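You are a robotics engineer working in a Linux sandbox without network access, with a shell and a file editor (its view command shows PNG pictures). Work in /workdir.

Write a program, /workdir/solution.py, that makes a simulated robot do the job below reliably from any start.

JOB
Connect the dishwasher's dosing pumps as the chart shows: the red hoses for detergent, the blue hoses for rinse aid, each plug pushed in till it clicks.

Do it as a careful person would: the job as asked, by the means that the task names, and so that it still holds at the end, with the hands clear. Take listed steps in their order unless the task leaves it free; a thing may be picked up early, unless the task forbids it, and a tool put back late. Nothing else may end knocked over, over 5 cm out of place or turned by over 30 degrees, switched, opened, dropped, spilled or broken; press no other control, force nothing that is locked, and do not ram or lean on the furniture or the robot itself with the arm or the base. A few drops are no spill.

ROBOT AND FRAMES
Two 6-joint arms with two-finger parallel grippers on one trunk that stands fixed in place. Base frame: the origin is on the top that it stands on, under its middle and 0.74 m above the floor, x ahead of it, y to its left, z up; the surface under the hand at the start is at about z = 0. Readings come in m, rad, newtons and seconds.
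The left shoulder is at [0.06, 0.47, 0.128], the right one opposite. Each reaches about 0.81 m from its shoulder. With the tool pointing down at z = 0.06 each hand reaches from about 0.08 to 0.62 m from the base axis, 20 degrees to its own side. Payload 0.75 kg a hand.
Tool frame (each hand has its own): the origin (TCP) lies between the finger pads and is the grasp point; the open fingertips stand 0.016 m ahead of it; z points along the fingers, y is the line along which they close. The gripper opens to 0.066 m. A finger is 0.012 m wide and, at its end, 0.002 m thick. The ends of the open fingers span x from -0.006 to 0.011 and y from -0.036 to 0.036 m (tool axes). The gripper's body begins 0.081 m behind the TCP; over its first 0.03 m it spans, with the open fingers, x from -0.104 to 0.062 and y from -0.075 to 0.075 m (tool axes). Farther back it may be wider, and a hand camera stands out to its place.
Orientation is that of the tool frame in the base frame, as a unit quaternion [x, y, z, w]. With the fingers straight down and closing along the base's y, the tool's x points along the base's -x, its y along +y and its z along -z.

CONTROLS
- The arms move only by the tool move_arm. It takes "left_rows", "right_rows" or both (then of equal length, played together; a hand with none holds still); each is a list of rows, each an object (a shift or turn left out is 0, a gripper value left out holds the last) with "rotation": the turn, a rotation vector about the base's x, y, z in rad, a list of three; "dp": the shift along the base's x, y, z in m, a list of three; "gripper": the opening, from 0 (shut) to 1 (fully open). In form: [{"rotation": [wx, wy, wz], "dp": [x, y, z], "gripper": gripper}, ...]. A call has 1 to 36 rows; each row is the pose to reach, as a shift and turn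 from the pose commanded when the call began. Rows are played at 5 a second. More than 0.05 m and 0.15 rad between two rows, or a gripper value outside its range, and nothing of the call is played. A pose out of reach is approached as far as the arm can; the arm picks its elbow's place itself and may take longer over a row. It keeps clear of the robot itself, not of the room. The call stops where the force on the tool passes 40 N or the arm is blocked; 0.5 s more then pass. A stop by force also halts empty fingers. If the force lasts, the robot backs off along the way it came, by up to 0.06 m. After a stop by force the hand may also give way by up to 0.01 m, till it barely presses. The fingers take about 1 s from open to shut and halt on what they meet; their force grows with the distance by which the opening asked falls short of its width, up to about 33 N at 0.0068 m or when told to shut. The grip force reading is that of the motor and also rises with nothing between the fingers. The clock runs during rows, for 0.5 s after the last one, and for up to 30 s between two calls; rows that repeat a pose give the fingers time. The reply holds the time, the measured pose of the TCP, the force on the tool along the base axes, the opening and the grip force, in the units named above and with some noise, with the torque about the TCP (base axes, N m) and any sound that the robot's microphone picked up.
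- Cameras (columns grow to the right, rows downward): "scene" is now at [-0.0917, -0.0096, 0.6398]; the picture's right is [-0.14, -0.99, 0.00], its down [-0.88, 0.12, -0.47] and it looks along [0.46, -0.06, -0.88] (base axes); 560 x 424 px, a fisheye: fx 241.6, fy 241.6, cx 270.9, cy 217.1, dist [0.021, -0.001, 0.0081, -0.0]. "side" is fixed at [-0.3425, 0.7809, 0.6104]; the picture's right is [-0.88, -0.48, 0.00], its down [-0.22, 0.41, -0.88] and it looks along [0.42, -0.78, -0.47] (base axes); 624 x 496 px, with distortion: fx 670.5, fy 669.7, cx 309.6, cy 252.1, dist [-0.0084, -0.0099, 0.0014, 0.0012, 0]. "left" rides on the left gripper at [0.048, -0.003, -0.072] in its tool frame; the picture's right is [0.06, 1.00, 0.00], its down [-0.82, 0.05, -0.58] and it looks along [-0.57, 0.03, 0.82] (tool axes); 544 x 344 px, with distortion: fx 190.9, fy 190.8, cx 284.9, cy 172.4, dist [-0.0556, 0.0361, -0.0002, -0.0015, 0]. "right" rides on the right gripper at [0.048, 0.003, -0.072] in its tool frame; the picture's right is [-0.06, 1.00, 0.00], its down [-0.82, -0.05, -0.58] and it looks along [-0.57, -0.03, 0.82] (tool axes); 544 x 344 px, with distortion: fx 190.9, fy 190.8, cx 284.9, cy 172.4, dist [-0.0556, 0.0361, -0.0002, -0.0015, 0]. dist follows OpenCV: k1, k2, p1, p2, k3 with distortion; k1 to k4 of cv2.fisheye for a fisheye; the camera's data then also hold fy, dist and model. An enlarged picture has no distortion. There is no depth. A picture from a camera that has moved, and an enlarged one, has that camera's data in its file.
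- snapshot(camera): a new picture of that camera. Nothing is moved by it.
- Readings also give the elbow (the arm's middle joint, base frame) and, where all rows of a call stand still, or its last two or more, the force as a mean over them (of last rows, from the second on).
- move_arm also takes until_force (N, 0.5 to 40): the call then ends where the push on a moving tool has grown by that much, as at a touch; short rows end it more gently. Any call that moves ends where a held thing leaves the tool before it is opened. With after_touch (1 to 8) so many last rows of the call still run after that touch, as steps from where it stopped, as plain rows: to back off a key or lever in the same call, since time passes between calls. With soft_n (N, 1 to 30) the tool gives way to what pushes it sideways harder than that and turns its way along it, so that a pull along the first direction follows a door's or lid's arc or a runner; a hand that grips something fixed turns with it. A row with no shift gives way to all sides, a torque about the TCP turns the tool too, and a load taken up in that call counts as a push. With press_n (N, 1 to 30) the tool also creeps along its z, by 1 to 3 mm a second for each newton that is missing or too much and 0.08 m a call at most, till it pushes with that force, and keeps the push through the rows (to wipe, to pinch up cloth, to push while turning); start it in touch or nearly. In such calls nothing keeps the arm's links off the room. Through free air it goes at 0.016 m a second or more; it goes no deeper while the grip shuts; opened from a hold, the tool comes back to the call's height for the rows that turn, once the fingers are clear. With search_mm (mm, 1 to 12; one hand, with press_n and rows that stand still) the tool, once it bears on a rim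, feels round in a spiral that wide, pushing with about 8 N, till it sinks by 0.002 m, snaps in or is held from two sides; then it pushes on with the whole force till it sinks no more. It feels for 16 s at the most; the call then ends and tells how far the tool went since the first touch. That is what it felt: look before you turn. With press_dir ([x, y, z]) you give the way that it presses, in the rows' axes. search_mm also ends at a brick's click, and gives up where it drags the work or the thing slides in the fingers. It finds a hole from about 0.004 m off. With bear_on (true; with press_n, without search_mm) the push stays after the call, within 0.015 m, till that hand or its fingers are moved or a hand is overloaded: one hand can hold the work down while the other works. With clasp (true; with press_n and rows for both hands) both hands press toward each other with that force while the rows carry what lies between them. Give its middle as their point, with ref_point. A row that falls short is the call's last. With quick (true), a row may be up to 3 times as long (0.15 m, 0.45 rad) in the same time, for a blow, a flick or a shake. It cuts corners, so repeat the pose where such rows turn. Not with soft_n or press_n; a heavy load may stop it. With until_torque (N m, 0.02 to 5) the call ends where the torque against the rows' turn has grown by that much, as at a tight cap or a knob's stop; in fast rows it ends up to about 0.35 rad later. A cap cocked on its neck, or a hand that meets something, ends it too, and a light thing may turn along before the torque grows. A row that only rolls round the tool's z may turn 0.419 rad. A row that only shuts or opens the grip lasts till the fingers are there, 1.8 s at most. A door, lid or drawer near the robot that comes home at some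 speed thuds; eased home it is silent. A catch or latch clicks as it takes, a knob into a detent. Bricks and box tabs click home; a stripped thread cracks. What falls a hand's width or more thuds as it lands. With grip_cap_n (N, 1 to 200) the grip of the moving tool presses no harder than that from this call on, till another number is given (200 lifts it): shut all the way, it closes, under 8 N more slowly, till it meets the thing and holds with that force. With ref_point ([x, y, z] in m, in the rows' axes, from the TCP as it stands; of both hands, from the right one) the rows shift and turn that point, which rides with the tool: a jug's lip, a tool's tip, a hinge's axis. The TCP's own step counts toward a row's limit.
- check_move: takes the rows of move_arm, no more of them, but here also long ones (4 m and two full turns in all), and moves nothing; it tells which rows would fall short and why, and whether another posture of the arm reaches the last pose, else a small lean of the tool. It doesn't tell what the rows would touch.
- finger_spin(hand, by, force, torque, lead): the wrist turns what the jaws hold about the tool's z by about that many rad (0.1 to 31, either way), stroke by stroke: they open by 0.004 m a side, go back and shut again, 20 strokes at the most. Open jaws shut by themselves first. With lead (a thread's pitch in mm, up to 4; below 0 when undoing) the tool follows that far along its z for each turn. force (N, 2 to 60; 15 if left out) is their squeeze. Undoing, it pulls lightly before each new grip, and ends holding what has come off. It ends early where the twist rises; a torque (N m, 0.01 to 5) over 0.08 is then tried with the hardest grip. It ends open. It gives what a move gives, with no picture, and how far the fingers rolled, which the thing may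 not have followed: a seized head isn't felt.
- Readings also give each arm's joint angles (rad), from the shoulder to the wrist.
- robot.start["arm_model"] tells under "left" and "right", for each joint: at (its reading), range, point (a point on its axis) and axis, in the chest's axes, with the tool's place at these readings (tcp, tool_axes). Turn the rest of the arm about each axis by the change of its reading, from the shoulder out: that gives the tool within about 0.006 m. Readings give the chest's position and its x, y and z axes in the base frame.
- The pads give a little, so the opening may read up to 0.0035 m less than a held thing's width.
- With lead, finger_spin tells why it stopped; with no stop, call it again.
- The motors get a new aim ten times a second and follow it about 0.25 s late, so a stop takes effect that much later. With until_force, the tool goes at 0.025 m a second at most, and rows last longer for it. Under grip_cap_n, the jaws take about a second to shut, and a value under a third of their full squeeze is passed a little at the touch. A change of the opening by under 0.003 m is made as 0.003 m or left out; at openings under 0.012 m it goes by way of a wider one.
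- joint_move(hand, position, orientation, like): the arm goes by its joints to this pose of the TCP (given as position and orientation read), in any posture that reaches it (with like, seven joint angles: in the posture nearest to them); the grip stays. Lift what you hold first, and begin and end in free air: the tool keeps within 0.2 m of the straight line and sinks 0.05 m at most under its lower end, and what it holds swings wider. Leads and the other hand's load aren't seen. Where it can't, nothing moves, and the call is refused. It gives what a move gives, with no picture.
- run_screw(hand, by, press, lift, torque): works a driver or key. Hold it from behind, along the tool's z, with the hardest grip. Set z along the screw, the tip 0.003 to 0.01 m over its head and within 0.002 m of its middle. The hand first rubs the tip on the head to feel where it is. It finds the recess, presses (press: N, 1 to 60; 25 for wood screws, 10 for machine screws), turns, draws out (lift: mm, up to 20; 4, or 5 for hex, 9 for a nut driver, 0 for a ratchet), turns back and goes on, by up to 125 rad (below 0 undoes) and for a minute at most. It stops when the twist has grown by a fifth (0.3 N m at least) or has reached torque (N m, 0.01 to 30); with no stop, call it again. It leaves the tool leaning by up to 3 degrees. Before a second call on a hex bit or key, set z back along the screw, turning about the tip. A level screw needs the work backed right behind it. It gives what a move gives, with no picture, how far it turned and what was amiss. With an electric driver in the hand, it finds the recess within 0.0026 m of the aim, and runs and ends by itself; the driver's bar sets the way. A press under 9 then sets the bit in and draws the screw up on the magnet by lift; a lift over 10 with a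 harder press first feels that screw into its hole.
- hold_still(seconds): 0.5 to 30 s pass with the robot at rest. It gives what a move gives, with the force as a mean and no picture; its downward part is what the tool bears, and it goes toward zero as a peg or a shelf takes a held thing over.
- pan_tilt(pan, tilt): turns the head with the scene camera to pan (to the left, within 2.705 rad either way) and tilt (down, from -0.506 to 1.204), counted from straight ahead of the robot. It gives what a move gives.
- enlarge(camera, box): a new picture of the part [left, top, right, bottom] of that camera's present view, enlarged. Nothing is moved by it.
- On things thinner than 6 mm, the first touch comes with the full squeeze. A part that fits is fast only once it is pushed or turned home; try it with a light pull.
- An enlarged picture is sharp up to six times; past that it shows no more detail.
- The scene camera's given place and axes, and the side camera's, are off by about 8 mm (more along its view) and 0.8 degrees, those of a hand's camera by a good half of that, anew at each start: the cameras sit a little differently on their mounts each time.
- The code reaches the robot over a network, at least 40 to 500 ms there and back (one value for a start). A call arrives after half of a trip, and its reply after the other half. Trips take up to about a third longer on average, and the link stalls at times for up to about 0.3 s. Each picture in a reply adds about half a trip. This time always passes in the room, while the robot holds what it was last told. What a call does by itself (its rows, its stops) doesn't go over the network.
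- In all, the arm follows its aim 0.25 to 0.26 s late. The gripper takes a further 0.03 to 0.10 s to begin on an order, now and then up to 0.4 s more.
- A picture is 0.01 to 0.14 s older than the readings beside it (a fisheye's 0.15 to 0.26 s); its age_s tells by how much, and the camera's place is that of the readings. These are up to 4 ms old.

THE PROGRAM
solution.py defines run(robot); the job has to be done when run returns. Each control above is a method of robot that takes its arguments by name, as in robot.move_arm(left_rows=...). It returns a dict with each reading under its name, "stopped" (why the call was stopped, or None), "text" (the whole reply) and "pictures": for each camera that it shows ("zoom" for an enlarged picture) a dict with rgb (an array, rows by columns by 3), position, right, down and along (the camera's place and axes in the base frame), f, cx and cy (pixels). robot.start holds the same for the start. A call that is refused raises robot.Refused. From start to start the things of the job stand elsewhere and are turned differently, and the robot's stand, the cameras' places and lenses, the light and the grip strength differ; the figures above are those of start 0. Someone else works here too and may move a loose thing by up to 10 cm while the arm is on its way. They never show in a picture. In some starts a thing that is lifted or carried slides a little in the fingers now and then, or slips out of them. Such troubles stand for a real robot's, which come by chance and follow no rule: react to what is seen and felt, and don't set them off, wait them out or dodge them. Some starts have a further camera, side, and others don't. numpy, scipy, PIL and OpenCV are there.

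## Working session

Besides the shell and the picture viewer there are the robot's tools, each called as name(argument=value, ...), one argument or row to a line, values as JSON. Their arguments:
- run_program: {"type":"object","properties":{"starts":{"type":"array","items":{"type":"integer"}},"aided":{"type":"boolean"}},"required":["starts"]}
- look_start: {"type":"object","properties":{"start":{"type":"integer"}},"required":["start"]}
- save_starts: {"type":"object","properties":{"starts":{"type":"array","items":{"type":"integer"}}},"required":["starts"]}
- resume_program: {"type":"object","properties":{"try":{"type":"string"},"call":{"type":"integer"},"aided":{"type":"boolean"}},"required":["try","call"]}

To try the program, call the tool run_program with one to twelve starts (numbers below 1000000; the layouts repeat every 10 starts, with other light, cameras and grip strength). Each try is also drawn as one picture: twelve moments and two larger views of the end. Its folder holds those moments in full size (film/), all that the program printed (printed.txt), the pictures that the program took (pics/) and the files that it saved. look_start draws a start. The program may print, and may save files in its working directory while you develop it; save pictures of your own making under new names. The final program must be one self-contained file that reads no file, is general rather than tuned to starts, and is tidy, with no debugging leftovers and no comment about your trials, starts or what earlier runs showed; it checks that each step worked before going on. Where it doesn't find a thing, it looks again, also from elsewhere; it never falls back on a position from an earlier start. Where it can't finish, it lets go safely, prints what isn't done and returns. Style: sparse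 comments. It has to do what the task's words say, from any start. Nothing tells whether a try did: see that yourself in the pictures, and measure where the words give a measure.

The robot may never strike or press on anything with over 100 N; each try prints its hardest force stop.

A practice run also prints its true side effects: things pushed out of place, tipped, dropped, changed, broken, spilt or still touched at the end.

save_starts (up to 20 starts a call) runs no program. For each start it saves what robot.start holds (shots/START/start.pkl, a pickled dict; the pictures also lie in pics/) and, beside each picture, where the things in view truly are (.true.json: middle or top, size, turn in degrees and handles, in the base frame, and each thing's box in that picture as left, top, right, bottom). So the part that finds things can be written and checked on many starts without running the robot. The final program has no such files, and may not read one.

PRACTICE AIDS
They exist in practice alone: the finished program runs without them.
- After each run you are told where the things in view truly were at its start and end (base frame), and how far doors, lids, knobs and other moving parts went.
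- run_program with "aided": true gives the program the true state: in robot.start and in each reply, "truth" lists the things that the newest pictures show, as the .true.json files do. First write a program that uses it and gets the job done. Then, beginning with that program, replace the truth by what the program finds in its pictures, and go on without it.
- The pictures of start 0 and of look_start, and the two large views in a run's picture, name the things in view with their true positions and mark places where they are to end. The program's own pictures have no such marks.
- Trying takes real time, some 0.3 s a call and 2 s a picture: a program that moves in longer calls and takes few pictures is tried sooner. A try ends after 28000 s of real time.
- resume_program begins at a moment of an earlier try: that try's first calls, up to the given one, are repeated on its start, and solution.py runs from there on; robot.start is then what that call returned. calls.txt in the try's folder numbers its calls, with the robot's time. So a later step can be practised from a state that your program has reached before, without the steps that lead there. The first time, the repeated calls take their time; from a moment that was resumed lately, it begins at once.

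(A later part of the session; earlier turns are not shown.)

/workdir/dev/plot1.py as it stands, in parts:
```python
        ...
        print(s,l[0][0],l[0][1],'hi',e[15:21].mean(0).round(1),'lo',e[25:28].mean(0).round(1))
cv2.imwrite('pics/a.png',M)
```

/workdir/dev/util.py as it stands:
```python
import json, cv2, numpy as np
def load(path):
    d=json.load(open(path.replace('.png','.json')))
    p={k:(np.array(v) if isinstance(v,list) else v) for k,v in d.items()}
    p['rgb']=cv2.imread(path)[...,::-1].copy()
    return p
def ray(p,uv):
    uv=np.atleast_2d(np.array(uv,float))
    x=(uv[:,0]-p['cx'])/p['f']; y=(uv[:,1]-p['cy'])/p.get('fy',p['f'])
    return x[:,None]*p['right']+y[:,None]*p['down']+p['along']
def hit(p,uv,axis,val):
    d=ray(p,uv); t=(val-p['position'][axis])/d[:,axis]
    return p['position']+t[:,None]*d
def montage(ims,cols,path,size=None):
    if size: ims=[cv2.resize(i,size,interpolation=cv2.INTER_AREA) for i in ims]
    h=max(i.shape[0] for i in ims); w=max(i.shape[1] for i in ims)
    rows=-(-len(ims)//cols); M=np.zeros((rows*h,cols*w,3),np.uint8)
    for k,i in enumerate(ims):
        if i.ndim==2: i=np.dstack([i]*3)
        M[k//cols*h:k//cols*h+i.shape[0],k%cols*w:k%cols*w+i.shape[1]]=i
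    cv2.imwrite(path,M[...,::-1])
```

View /workdir/runs/009_start26/film.png

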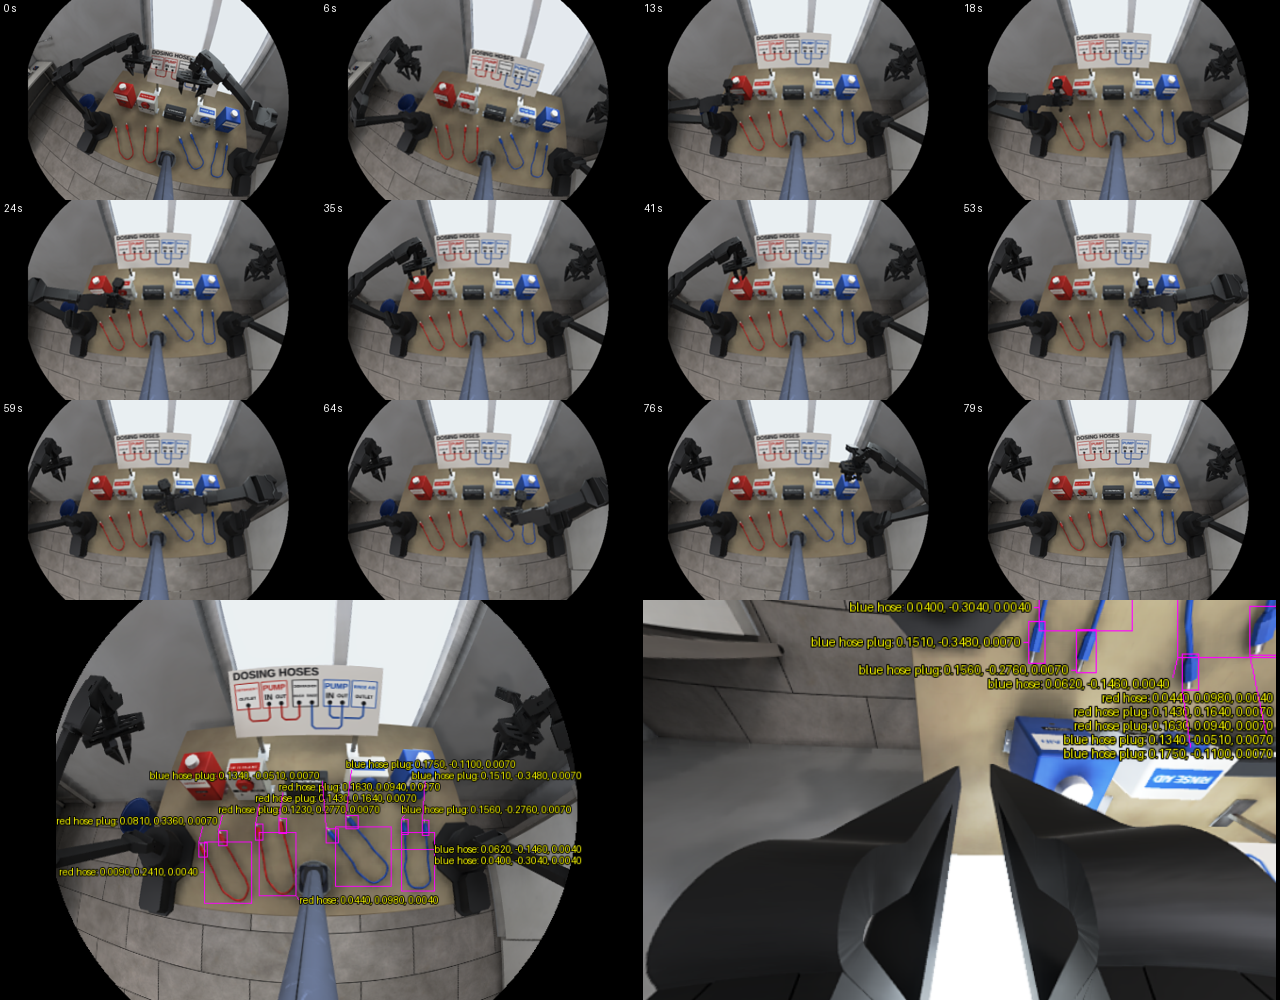

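```bash
cd /workdir; cat > dev/rect.py <<'EOF'
import sys,pickle; sys.path.insert(0,'dev')
from util import *
def proj(p,P):
    d=P-p['position']; x=d@p['right']; y=d@p['down']; z=d@p['along']
    x=x/z;y=y/z
    if 'dist' in p:
        k=p['dist']; r2=x*x+y*y; s=1+k[0]*r2+k[1]*r2**2
        x,y=x*s+2*k[2]*x*y+k[3]*(r2+2*x*x),y*s+k[2]*(r2+2*y*y)+2*k[3]*x*y
    return (p['f']*x+p['cx']).astype('f4'),(p.get('fy',p['f'])*y+p['cy']).astype('f4')
def rect(p,y0,y1,z0,z1,X=0.3,s=3500):
    Y,Z=np.meshgrid(np.arange(y1,y0,-1/s),np.arange(z1,z0,-1/s))
    im=cv2.remap(p['rgb'],*proj(p,np.dstack([Y*0+X,Y,Z])),cv2.INTER_CUBIC)
    im=(255*(im/255.)**0.7).astype('u1')
    for y in np.arange(np.ceil(y0*100)/100,y1,0.01):
        u=int((y1-y)*s); cv2.line(im,(u,0),(u,8),(0,255,0)); 
        if round(y*100)%2==0: cv2.putText(im,str(round(y*1000)),(u-12,20),0,0.4,(0,255,0))
        for z in np.arange(0,z1,0.01): cv2.circle(im,(u,int((z1-z)*s)),1,(0,255,0))
    for z in np.arange(0,z1,0.02): cv2.putText(im,str(round(z*1000)),(0,int((z1-z)*s)+4),0,0.4,(0,255,0))
    return im
if __name__=='__main__':
    R='runs/004_start0/pics/'
    am,log=pickle.load(open(f'runs/009_start0/log.pkl','rb'))
    montage([rect(load(R+'006_left.png'),0.28,0.42,-0.01,0.19),rect(load(R+'009_left.png'),0.12,0.26,-0.01,0.19),rect(load(R+'013_left.png'),-0.055,0.085,-0.01,0.19)],3,'pics/a.png')
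EOF
python3 dev/rect.py
```

```text
(no output)
```

View /workdir/pics/a.png

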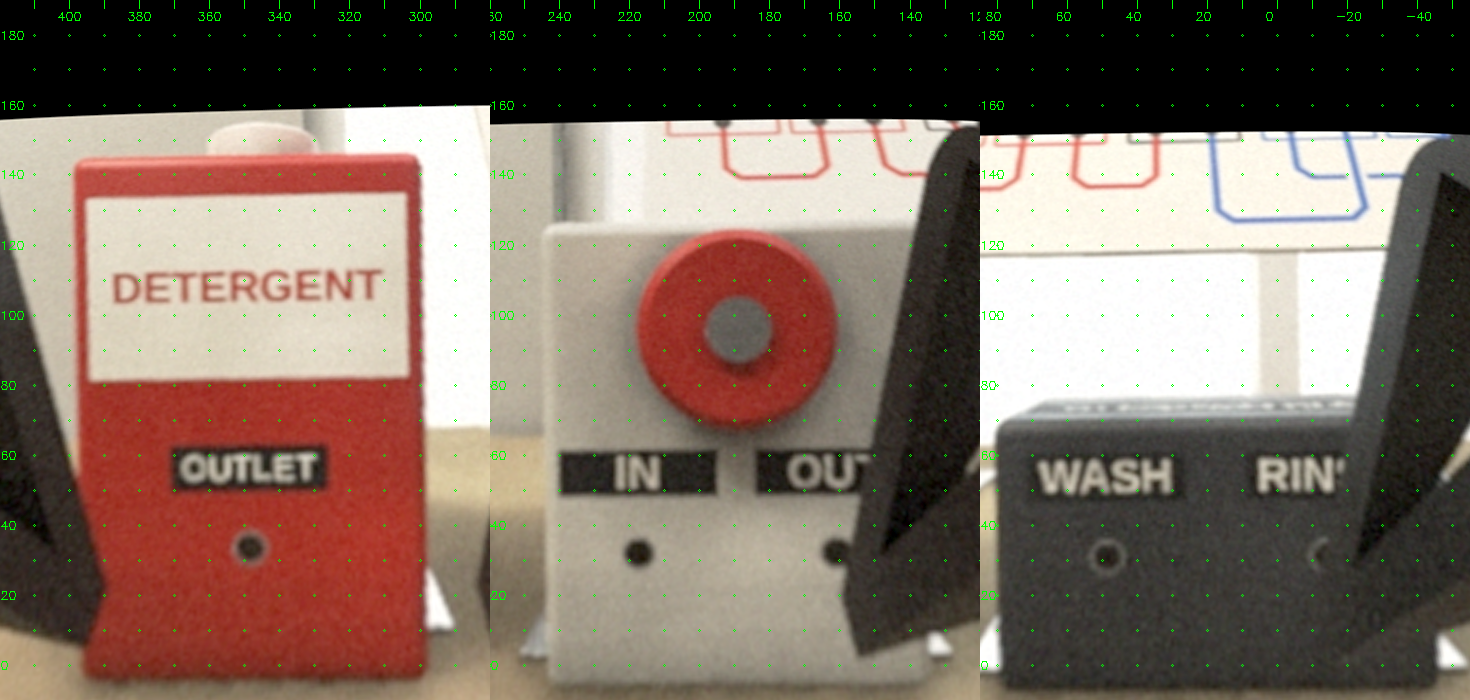

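```bash
cd /workdir; cat > dev/vis.py <<'EOF'
import cv2
import numpy as np
from scipy.spatial.transform import Rotation

X, Y, Z = np.eye(3)


def turn(vector):
    return cv2.Rodrigues(np.asarray(vector, float))[0]


def turn_vector(matrix):
    return Rotation.from_matrix(matrix).as_rotvec()


def pose(place=(0, 0, 0), axes=np.eye(3)):
    out = np.eye(4)
    out[:3, :3], out[:3, 3] = axes, place
    return out


def inverse(frame):
    return pose(-frame[:3, :3].T @ frame[:3, 3], frame[:3, :3].T)


def apply(frame, points):
    return np.asarray(points, float) @ frame[:3, :3].T + frame[:3, 3]


def nudge(step, pivot):
    """The motion that turns by step[3:] about pivot and shifts by step[:3]."""
    axes = turn(step[3:])
    return pose(pivot - axes @ pivot + step[:3], axes)


def unit(vectors):
    vectors = np.asarray(vectors, float)
    return vectors / (np.linalg.norm(vectors, axis=-1, keepdims=True) + 1e-12)


class Picture:
    def __init__(self, data):
        self.rgb = np.asarray(data["rgb"], np.float32)
        axes = np.column_stack([data["right"], data["down"], data["along"]])
        self.camera = pose(data["position"], Rotation.from_matrix(axes).as_matrix())
        self.focal = np.array([data["f"], data.get("fy", data["f"])], float)
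        self.centre = np.array([data["cx"], data["cy"]], float)
        self.dist = np.append(data.get("dist", []), np.zeros(5))
        self.fisheye = data.get("model") == "fisheye"
        self.size = np.array(self.rgb.shape[1::-1])
        self.smooth = cv2.GaussianBlur(self.rgb, (0, 0), 0.8)

    def pixels(self, points):
        """Pixels of points that are given in the camera's frame."""
        xy = points[..., :2] / np.maximum(points[..., 2:], 1e-3)
        r2 = (xy**2).sum(-1, keepdims=True)
        k = self.dist
        if self.fisheye:
            r = np.sqrt(r2) + 1e-9
            a = np.arctan(r)
            xy = xy * a * (1 + k[0] * a**2 + k[1] * a**4 + k[2] * a**6 + k[3] * a**8) / r
        elif k.any():
            r2 = np.minimum(r2, 5.0)
            skew = k[[3, 2]]
            xy = xy * (1 + k[0] * r2 + k[1] * r2**2 + k[4] * r2**3 + 2 * (xy @ skew)[..., None]) + r2 * skew
        return xy * self.focal + self.centre

    def inside(self, pixels, margin=0):
        return ((pixels >= margin) & (pixels <= self.size - 1 - margin)).all(-1)


def sample(image, pixels):
    grid = np.asarray(pixels, np.float32)
    flat = grid.reshape(-1, 2)
    side = int(np.sqrt(len(flat))) + 1
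    square = np.resize(flat, (side, side, 2))
    out = cv2.remap(image, square, None, cv2.INTER_LINEAR, borderMode=cv2.BORDER_REPLICATE)
    return out.reshape(side * side, -1)[:len(flat)].reshape(grid.shape[:-1] + image.shape[2:])


def line_edges(a, b, outward, step, spacing=0.003):
    """Edge points from a to b: place, direction, the way across, and the change of colour that way."""
    a, b = np.asarray(a, float), np.asarray(b, float)
    count = max(2, int(np.linalg.norm(b - a) / spacing))
    places = a + np.outer((np.arange(count) + 1) / (count + 1), b - a)
    return np.stack(np.broadcast_arrays(places, unit(b - a), outward, unit(step)), axis=1)


def rect_edges(centre, u, v, step):
    centre = np.asarray(centre, float)
    return np.concatenate([line_edges(centre + a - b, centre + a + b, unit(a), step)
                           for a, b in ((u, v), (-u, v), (v, u), (-v, u))])


def ring_edges(centre, radius, step, count):
    angles = np.linspace(0, 2 * np.pi, count, endpoint=False)
    out = np.outer(np.cos(angles), Y) + np.outer(np.sin(angles), Z)
    return np.stack(np.broadcast_arrays(centre + radius * out, np.cross(X, out), out, unit(step)), axis=1)


def find_edges(picture, view, edges, reach, hidden=None):
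    """Seeks each edge across itself; gives the pixels found, the normals and how clear each find is."""
    at = picture.pixels(apply(view, edges[:, 0]))
    along, out = (picture.pixels(apply(view, edges[:, 0] + 1e-4 * edges[:, i])) - at for i in (1, 2))
    along = unit(along)
    normal = along[:, ::-1] * [1, -1]
    normal *= np.sign((normal * out).sum(1))[:, None]
    offsets = np.arange(-reach - 2, reach + 3)
    track = at[:, None] + offsets[:, None] * normal[:, None]
    profile = sum(sample(picture.smooth, track + s * along[:, None]) for s in (-1.5, 0, 1.5)) / 3
    slope = np.einsum("nkc,nc->nk", profile[:, 2:] - profile[:, :-2], edges[:, 3])
    contrast = np.einsum("nkc,nc->nk", np.log((profile[:, 2:] + 20) / (profile[:, :-2] + 20)), edges[:, 3])
    peak = (slope[:, 1:-1] >= slope[:, :-2]) & (slope[:, 1:-1] > slope[:, 2:])
    merit = peak * np.clip(contrast[:, 1:-1], 0, 0.6) * np.exp(-0.5 * (offsets[2:-2] / (reach + 0.5))**2)
    if hidden is not None:
        merit *= ~hidden(picture, track[:, 2:-2])
    rows, best = np.arange(len(at)), merit.argmax(1)
    left, top, right = (slope[rows, best + i] for i in range(3))
    shift = offsets[best + 2] + np.clip(0.5 * (left - right) / np.minimum(left - 2 * top + right, -1e-6), -1, 1)
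    seen = picture.inside(at, 3) & (apply(view, edges[:, 0])[:, 2] > 0.02)
    if hidden is not None:
        seen &= ~hidden(picture, at)
    return at + shift[:, None] * normal, normal, seen * np.clip(merit[rows, best] / 0.1 - 0.3, 0, 1), seen


def fit_view(pictures, edges_of, view, pivot, spread, reaches, hidden=None, start=None):
    """Fits a thing's pose in the camera's frame to its edges. Reaches are angles; spread is the prior's."""
    step = np.zeros(6) if start is None else np.array(start, float)
    prior = np.diag(1 / np.square(spread))
    for reach in reaches:
        finds = []
        for picture in pictures:
            now = view @ nudge(step, pivot)
            edges, span = edges_of(now), max(2, int(reach * picture.focal[0]))
            found, normal, clear, seen = find_edges(picture, now, edges, span, hidden)
            finds.append((picture, edges[seen, 0], found[seen], normal[seen], clear[seen], max(0.6, span / 4)))

        def misses(step):
            now = view @ nudge(step, pivot)
            return np.concatenate([((p.pixels(apply(now, places)) - found) * normal).sum(1) / scale
                                   for p, places, found, normal, _, scale in finds])

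        clear = np.concatenate([f[4] for f in finds])
        for _ in range(4):
            miss = misses(step)
            slope = np.column_stack([(misses(step + d) - miss) / 1e-5 for d in 1e-5 * np.eye(6)])
            weight = clear / (1 + miss**2 / 2)**2
            information = 0.3 * slope.T * weight @ slope + prior
            step = step - np.linalg.solve(information, 0.3 * slope.T * weight @ miss + prior @ step)
    return view @ nudge(step, pivot), weight, step, np.sqrt(np.diag(np.linalg.inv(information))), finds
EOF
cat > dev/rigm.py <<'EOF'
from vis import *
P0=dict(can=0.333,pump=0.174,pp=0.028,bp=0.030,pz=0.040,lz=0.062,lw=0.022,lh=0.006,wz=0.1135,ww=0.046,wh=0.0265,hr=0.0036,hz=0.1,hx=0.012,hR=0.026,ux=0.016,uR=0.008,
        tx=0.03,tz=0.13,tw=0.044,th=0.015,canx=0.0,blockx=0.0,ch=0.15,cw=0.05,bh=0.075,bw=0.06)
RED,BLUE,WHITE,DARK,GREY,TOP=(np.log(np.array(c)+20.) for c in ((170,25,22),(25,60,150),(200,195,185),(22,22,22),(105,105,105),(140,118,85)))
def rig_edges(P,top=False):
    E=[]
    for s,c in ((1,RED),(-1,BLUE)):
        E.append(rect_edges([P['canx'],s*P['can'],P['wz']],P['ww']*Y,P['wh']*Z,c-WHITE))
        for y,f,x in ((s*P['can'],c,P['canx']),(s*P['pump']+P['pp'],WHITE,0),(s*P['pump']-P['pp'],WHITE,0),(s*P['bp'],None,P['blockx'])):
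            E.append(rect_edges([x,y,P['lz']],P['lw']*Y,P['lh']*Z,(f if f is not None else GREY)-DARK))
            E.append(ring_edges(np.array([x,y,P['pz']]),P['hr'],GREY-DARK,24))
        E.append(ring_edges(np.array([-P['ux'],s*P['pump'],P['hz']]),P['uR'],c-GREY,16))
        if top: E.append(rect_edges([P['tx'],s*P['pump'],P['tz']],P['tw']*Y,P['th']*X,WHITE-c))
    return np.concatenate(E)
def overlay(pic,view,edges,k=1,gamma=0.7):
    im=cv2.resize((255*(pic.rgb/255)**gamma).astype('u1'),None,fx=k,fy=k,interpolation=cv2.INTER_CUBIC)
    for u,v in (pic.pixels(apply(view,edges[:,0]))+0.5)*k-0.5:
        if abs(u)<5000 and abs(v)<5000: cv2.circle(im,(int(u*16),int(v*16)),10,(0,255,0),-1,cv2.LINE_AA,4)
    return im
EOF
cat > dev/t1.py <<'EOF'
import sys,pickle; sys.path.insert(0,'dev')
from util import montage
from rigm import *
np.set_printoptions(precision=1,suppress=True,linewidth=160)
am,log=pickle.load(open(f'runs/009_start0/log.pkl','rb'))
rig=pose([0.3,0.018,0]); E=rig_edges(P0); ims=[]
for t,r,ps in log:
    if 'port' not in t: continue
    ps=[Picture(p) for p in ps]; v=inverse(ps[0].camera)@rig
    piv=apply(inverse(v),[0,0,0.09])
    v2,w,st,sd,_=fit_view(ps,lambda v:E,v,piv,[0.01]*3+[0.05]*3,[0.06,0.05,0.03,0.02,0.01,0.005])
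    print(t,len(w),w.sum().round(),st[:3]*1000,np.degrees(st[3:]),sd[:3]*1000,np.degrees(sd[3:]))
    ims.append(overlay(ps[1],v2,E)[::-1,::-1])
ps=[Picture(p) for p in log[0][2]]; E=rig_edges(P0,True)
v=inverse(ps[0].camera)@rig
v2,w,st,sd,_=fit_view(ps[1:4],lambda v:E,v,np.zeros(3),[0.02]*3+[0.02]*3,[0.02,0.015,0.01,0.005,0.003])
print(len(w),w.sum().round(),st[:3]*1000,np.degrees(st[3:]))
ims=ims[:6]+[overlay(p,v2,E)[200:546,:544] for p in ps[1:4]]
montage(ims,3,'pics/a.png')
EOF
python3 dev/t1.py
```

```text
leftport 321 135.0 [-3.3 -4.1 -1.1] [-0.2  2.   2.1] [0.3 0.2 0.3] [0.1 0.3 0.2]
leftport 433 113.0 [-3.4 -2.8 -0.9] [-0.8  4.8  0.6] [0.2 0.2 0.5] [0.1 0.5 0.1]
leftport 439 121.0 [-2.7 -2.1 -3.6] [-0.7  2.4  1.4] [0.2 0.1 0.4] [0.1 0.4 0.1]
leftport 392 73.0 [-2.7 -1.9  3.4] [-1.1 -0.8 -0.5] [0.2 0.2 0.6] [0.1 0.6 0.1]
rightport 272 52.0 [-12.6  -0.2   2.8] [-0.4 -2.7 -1.9] [0.9 0.6 0.9] [0.1 1.  0.5]
rightport 420 40.0 [-2.1 -5.5  5.3] [-0.8  1.3 -0.1] [0.4 0.3 0.9] [0.1 0.8 0.1]
rightport 448 31.0 [-2.5  3.2 -1.8] [-0.4 -2.1 -1.5] [0.2 0.4 0.5] [0.1 0.5 0.1]
rightport 398 35.0 [-1.  -0.5  2.4] [0.1 1.4 0.3] [0.2 0.2 0.5] [0.1 0.5 0.1]
1094 414.0 [4.8 5.5 1.2] [ 0.6 -1.4  0.2]
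```

View /workdir/pics/a.png

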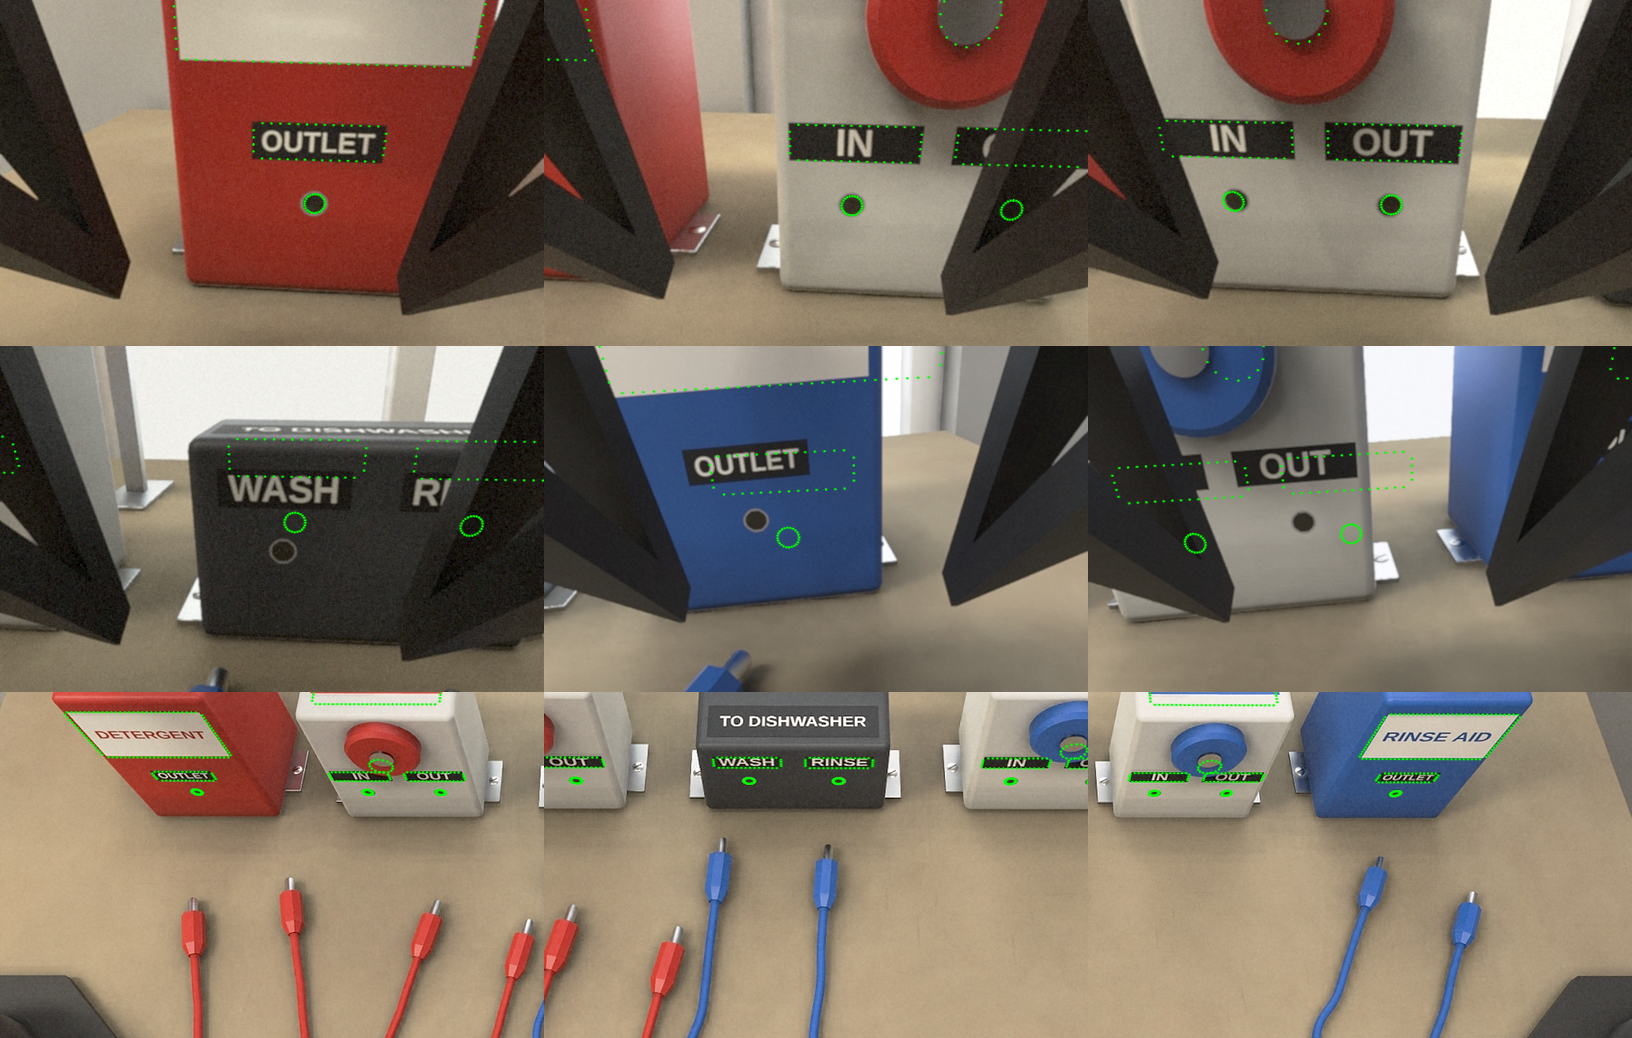

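```bash
cd /workdir; cat > dev/t2.py <<'EOF'
import sys,pickle; sys.path.insert(0,'dev')
from util import montage
from rigm import *
am,log=pickle.load(open(f'runs/009_start17/log.pkl','rb'))
ims=[]
for i in (8,10):
    t,r,ps=log[i]; print(t)
    im=cv2.resize((255*(ps[0]['rgb']/255)**0.55).astype('u1'),None,fx=2,fy=2,interpolation=cv2.INTER_CUBIC)
    for u in range(0,544,20):
        for v in range(0,344,20): cv2.circle(im,(2*u,2*v),1,(0,255,0))
        if u%40==0: cv2.putText(im,str(u),(2*u-10,12),0,0.45,(0,120,0))
    for v in range(20,344,20): cv2.putText(im,str(v),(0,2*v+4),0,0.45,(0,255,0))
    ims.append(im)
montage(ims,1,'pics/a.png')
EOF
python3 dev/t2.py
```

```text
leftfinger
leftfinger
```

View /workdir/pics/a.png

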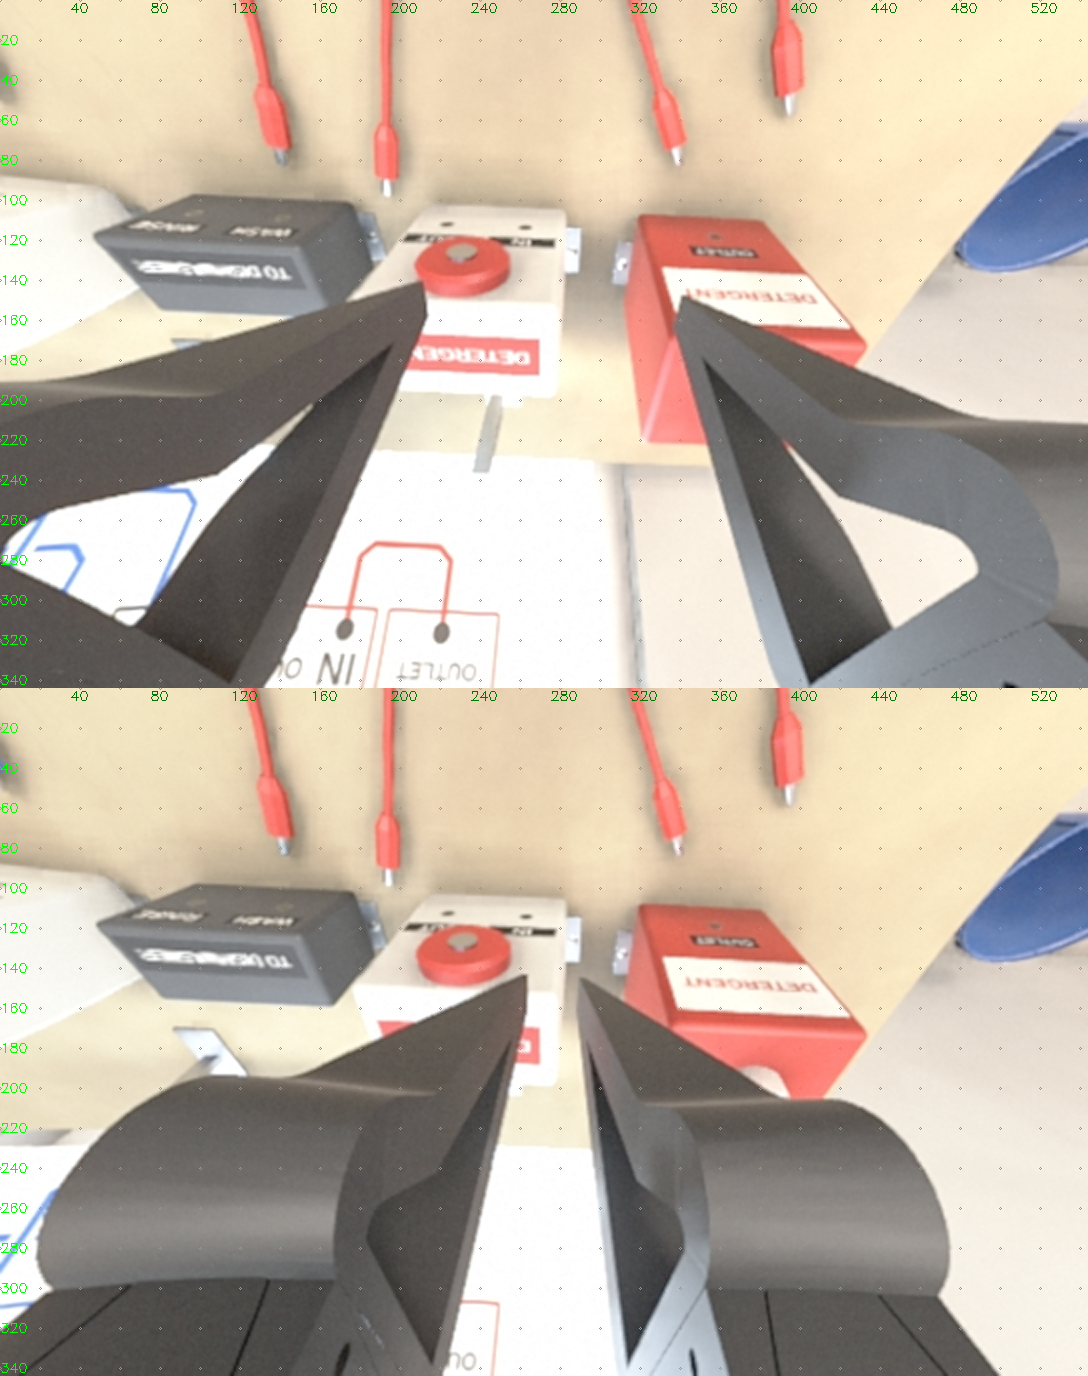

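```bash
cd /workdir; cat > dev/t3.py <<'EOF'
import sys,pickle; sys.path.insert(0,'dev')
from util import montage
from rigm import *
from scipy.optimize import least_squares
np.set_printoptions(precision=1,suppress=True,linewidth=160)
def mount(s,h):
    d=pickle.load(open(f'shots/{s}/start.pkl','rb')) 
    tool=pose(d[h+'_position'],Rotation.from_quat(d[h+'_orientation']).as_matrix())
    return inverse(tool)@Picture(d['pictures'][h]).camera
if __name__=='__main__':
  for s in range(20): 
    for h in ('left','right'):
        m=mount(s,h); print(s,h,m[:3,3]*1000,np.degrees(np.arctan2(-m[0,2],m[2,2])).round(1),end=' | ')
    print()
  am,log=pickle.load(open(f'runs/009_start17/log.pkl','rb'))
  p=Picture(log[8][2][0]); v=inverse(mount(17,'left'))
  def tri(obs):
    def f(x):
        r=[]
        for (sg,w,uv) in obs: r.append(p.pixels(apply(v,np.array([x[0],sg*(w/2+x[1]),x[2]])+x[3:6]))-uv)
        return np.r_[np.concatenate(r),x[[3,5]]*1e4]
    r=least_squares(f,np.zeros(6)); return r.x*1000,r.fun
  print(tri([(-1,.0661,(211,141)),(1,.0661,(341.5,147.5)),(-1,.0137,(262.5,143)),(1,.0137,(290,145))]))
  print(tri([(-1,.0661,(213.5,157)),(1,.0661,(338.5,163)),(-1,.0137,(263,160)),(1,.0137,(289,161))]))
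  print(tri([(-1,.0661,(40,189)),(1,.0661,(485,207)),(-1,.0137,(152,193)),(1,.0137,(385,206))]))
  print(tri([(-1,.0661,(138,328)),(1,.0661,(389,340)),(-1,.0137,(223,336)),(1,.0137,(307,340))]))
  print(tri([(-1,.0137,(95,194)),(1,.0137,(425,207))]),tri([(-1,.0137,(50,215)),(1,.0137,(460,235))]),tri([(-1,.0137,(20,270)),(1,.0137,(474,290))]))
EOF
python3 dev/t3.py
```

```text
0 left [ 46.9  -1.5 -70.7] 35.2 | 0 right [ 48.3   3.5 -71.3] 35.1 | 
1 left [ 46.4  -3.  -70.7] 35.1 | 1 right [ 46.7   3.7 -71.3] 34.9 | 
2 left [ 46.5  -2.6 -71.2] 35.0 | 2 right [ 47.1   3.8 -71.3] 35.1 | 
3 left [ 46.4  -3.2 -70.7] 35.1 | 3 right [ 47.    4.  -71.2] 35.0 | 
4 left [ 48.7  -2.  -70.8] 35.0 | 4 right [ 48.7   2.5 -71.2] 35.0 | 
5 left [ 48.8  -3.3 -70.8] 35.1 | 5 right [ 47.8   1.5 -70.8] 35.1 | 
6 left [ 47.2  -3.7 -71.3] 35.1 | 6 right [ 46.3   2.9 -71.1] 35.0 | 
7 left [ 48.4  -4.3 -71.1] 35.1 | 7 right [ 47.2   1.7 -71.1] 35.2 | 
8 left [ 47.1  -4.  -71. ] 35.1 | 8 right [ 46.7   2.9 -71.2] 35.0 | 
9 left [ 46.7  -2.2 -71.2] 35.1 | 9 right [ 47.8   4.  -71.2] 35.0 | 
10 left [ 47.1  -3.3 -70.2] 34.9 | 10 right [ 46.8   3.6 -71.4] 34.9 | 
11 left [ 48.9  -1.9 -70.9] 35.1 | 11 right [ 48.5   2.1 -71.1] 35.0 | 
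12 left [ 46.3  -2.6 -71.1] 35.0 | 12 right [ 47.5   3.6 -71.2] 35.0 | 
13 left [ 47.8  -1.4 -70.9] 35.0 | 13 right [ 49.    2.9 -71. ] 35.1 | 
14 left [ 48.7  -3.7 -71.2] 35.0 | 14 right [ 47.3   2.  -71.1] 35.0 | 
15 left [ 46.7  -1.5 -70.8] 35.0 | 15 right [ 48.5   4.  -71.2] 35.0 | 
16 left [ 48.8  -3.2 -71.2] 34.9 | 16 right [ 47.6   2.  -71.1] 34.9 | 
17 left [ 46.4  -1.4 -70.8] 34.9 | 17 right [ 48.3   4.1 -71.1] 35.0 | 
18 left [ 48.6  -1.8 -70.6] 35.1 | 18 right [ 48.9   2.4 -70.8] 35.1 | 
19 left [ 46.7  -1.8 -67.1] 35.1 | 19 right [ 49.    1.9 -71. ] 35.1 | 
(array([ 2.8,  0.1, 16.4,  0. , -3. ,  0. ]), array([-0.3, -0.2, -0.4,  0.1,  0.3,  0.3,  0.4, -0.2,  0. ,  0. ]))
(array([-6. , -0. , 15.1, -0. , -2.8, -0. ]), array([-0.3,  0.2, -0.3,  0.4,  0.3, -0.4,  0.3, -0.1, -0. , -0. ]))
(array([ 13.2,  23. , -35.3,  -0. ,  -2.4,  -0. ]), array([-1.6,  0.6, -2.2,  0.7,  2. ,  0.8,  2.4, -2.2, -0. , -0. ]))
(array([-30.7,   6.6, -51.7,   0. ,  -2.7,   0. ]), array([-0.7,  7.3, -1.1, -2.4,  1.1, -1.4,  1.2, -4.2,  0. ,  0. ]))
(array([-5346.7,  6741.7,  5562.8,     0. ,  -462.4,    -0. ]), array([ 0. , -0.4, -0. ,  0.4,  0. , -0. ])) (array([-39.6, 108.2,  -0.5,   0. ,  -7.1,   0. ]), array([-0. ,  2.8,  0.1, -3.1,  0. ,  0. ])) (array([-7917.3,  8959.2,  3792.7,    -0. ,  -405.2,    -0. ]), array([ 0.4,  5.9,  0.5, -6.9, -0. , -0. ]))
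```

```bash
cd /workdir; cat > dev/bundle.py <<'EOF'
from vis import *
def bundle(groups,model,P,free,reaches,hidden=None,psig=0.005,verbose=True):
    """groups: dicts with shots [(picture,arg)], view, pivot, spread, step, optional hidden. model(P,arg,view)->edges of constant count."""
    P=dict(P); P00=dict(P); n=len(free)
    for reach in reaches:
        H=np.eye(n)/psig**2; g=np.array([P[k]-P00[k] for k in free])/psig**2; back=[]; tot=0; sq=0
        for G in groups:
            st=G['step']; Js=[];Jp=[];ms=[];ws=[]
            for pic,arg in G['shots']:
                now=G['view']@nudge(st,G['pivot']); E=model(P,arg,now); span=max(2,int(reach*pic.focal[0]))
                found,normal,clear,seen=find_edges(pic,now,E,span,G.get('hidden'))
                sc=max(0.6,span/4)
                f=lambda E,v: ((pic.pixels(apply(v,E[seen,0]))-found[seen])*normal[seen]).sum(1)/sc
                m=f(E,now); ms.append(m); ws.append(0.3*clear[seen]/(1+m**2/2)**2)
                Js.append(np.column_stack([(f(E,G['view']@nudge(st+d,G['pivot']))-m)/1e-5 for d in 1e-5*np.eye(6)]))
                Jp.append(np.column_stack([(f(model({**P,k:P[k]+1e-6},arg,now),now)-m)/1e-6 for k in free]) if n else np.zeros((len(m),0)))
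            m,w,Js,Jp=map(np.concatenate,(ms,ws,Js,Jp)); pr=np.diag(1/np.square(G['spread']))
            A=Js.T*w@Js+pr; B=Js.T*w@Jp; b=Js.T*w@m+pr@st; Ai=np.linalg.inv(A)
            H+=Jp.T*w@Jp-B.T@Ai@B; g+=Jp.T*w@m-B.T@Ai@b; back.append((Ai,B,b)); tot+=w.sum()/0.3; sq+=(w*m*m).sum()/0.3; G['score']=(w.sum()/0.3,len(w)); G['sd']=np.sqrt(np.diag(Ai))
        d=-np.linalg.solve(H,g) if n else np.zeros(0)
        for k,x in zip(free,d): P[k]+=x
        for G,(Ai,B,b) in zip(groups,back): G['step']=G['step']-Ai@(b+B@d)
        if verbose: print(reach,round(tot),round(np.sqrt(sq/tot),3))
    if n and verbose: print({k:(round(float(P[k])*1000,2),round(float(s)*1000,2)) for k,s in zip(free,np.sqrt(np.diag(np.linalg.inv(H))))})
    return P
def seg(a,b,outward,step,count):
    return line_edges(a,b,outward,step,np.linalg.norm(np.subtract(b,a))/(count+0.5))
EOF
cat > dev/t4.py <<'EOF'
import sys,pickle; sys.path.insert(0,'dev')
from util import montage
from rigm import *
from bundle import *
from t3 import mount
np.set_printoptions(precision=1,suppress=True,linewidth=160)
F0=dict(ax=-0.006,ay=0,az=0.0151,bx=0.0028,by=0.0001,bz=0.0164,cx=-0.02,cy=0.0,dx=0.012,dy=0.0205)
def fmodel(P,w,view):
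    E=[]
    for s in (1,-1):
        A,B,C,D=(np.array([P[k+'x'],s*(w/2+P[k+'y']),z]) for k,z in (('a',P['az']),('b',P['bz']),('c',-0.035),('d',-0.03)))
        E+=[seg(A,B,-s*Y,GREY-DARK,8),seg(A,C,-s*Y,GREY-DARK,25),seg(B,D,X+Z,GREY-DARK,25)]
    return np.concatenate(E)
groups=[]
for s in (0,13,17,8,26,35):
    am,log=pickle.load(open(f'runs/009_start{s}/log.pkl','rb'))
    for h,sg in (('left',1),('right',-1)):
        ls=[l for l in log if l[0]==h+'finger']
        m=mount(0,h); m[:3,3]=[0.0476,-0.003*sg,-0.071]
        groups.append(dict(name=(s,h),shots=[(Picture(p),w) for l,w in zip(ls,(0.0661,0.0361,0.0137)) for p in l[2]],view=inverse(m),pivot=m[:3,3],spread=[0.003]*3+[0.006]*3,step=np.zeros(6)))
bundle(groups,fmodel,F0,[],[0.1]*4+[0.06]*3,verbose=False)
P=bundle(groups,fmodel,F0,list(F0),[0.06]*4+[0.03]*4+[0.015]*3+[0.006]*4)
for G in groups: print(G['name'],G['step'][:3]*1000,np.degrees(G['step'][3:]),G['score'])
montage([overlay(G['shots'][k][0],G['view']@nudge(G['step'],G['pivot']),fmodel(P,G['shots'][k][1],0)) for G in groups[3:5] for k in (0,3,4)],3,'pics/a.png')
EOF
python3 dev/t4.py
```

```text
0.06 4521 0.494
0.06 5256 0.366
0.06 5420 0.327
0.06 5497 0.327
0.03 5226 0.389
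0.03 5652 0.323
0.03 5793 0.291
0.03 5808 0.287
0.015 5183 0.424
0.015 5241 0.41
0.015 5251 0.407
0.006 4503 0.516
0.006 4555 0.514
0.006 4568 0.516
0.006 4573 0.518
{'ax': (-1.34, 0.83), 'ay': (-0.5, 0.02), 'az': (14.33, 0.85), 'bx': (8.67, 0.83), 'by': (-0.19, 0.04), 'bz': (15.41, 0.85), 'cx': (-19.49, 0.89), 'cy': (4.76, 0.11), 'dx': (17.39, 0.84), 'dy': (20.97, 0.43)}
(0, 'left') [ 2.3  1.6 -6.5] [-0.1  0.1 -0.5] (np.float64(108.87690168630917), 537)
(0, 'right') [-5.9  0.4  3.3] [ 0.5 -0.1 -0. ] (np.float64(386.90097152695114), 562)
(13, 'left') [ 3.5 -0.4  0.6] [0.3 0.3 0.8] (np.float64(410.53123168837027), 563)
(13, 'right') [ 4.  -0.8  1.3] [-0.3 -0.  -0.2] (np.float64(405.8434741872546), 566)
(17, 'left') [-4.2 -4.5  1. ] [-0.1 -0.2  0. ] (np.float64(430.88783633094806), 552)
(17, 'right') [-1.2 -1.   4.9] [ 0.3  0.2 -0. ] (np.float64(420.63250950991005), 576)
(8, 'left') [ 2.2 -1.5 -6.1] [-0.7  0.4  0.3] (np.float64(391.5561102458809), 537)
(8, 'right') [1.6 3.7 1.2] [ 0.1 -0.4 -0.2] (np.float64(398.13057535548063), 557)
(26, 'left') [-0.7 -1.3  3.7] [-0.5  0.1 -0.1] (np.float64(417.7722288340008), 572)
(26, 'right') [-0.8  0.2 -1.9] [-0.3 -0.5  0.2] (np.float64(399.47232239901984), 549)
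(35, 'left') [ 1.3 -0.1 -1.3] [-0.4  0.2  0.3] (np.float64(418.99882463316), 555)
(35, 'right') [ 3.9  1.1 -0.3] [-0.1  0.1 -0.3] (np.float64(383.3617314181432), 560)
```

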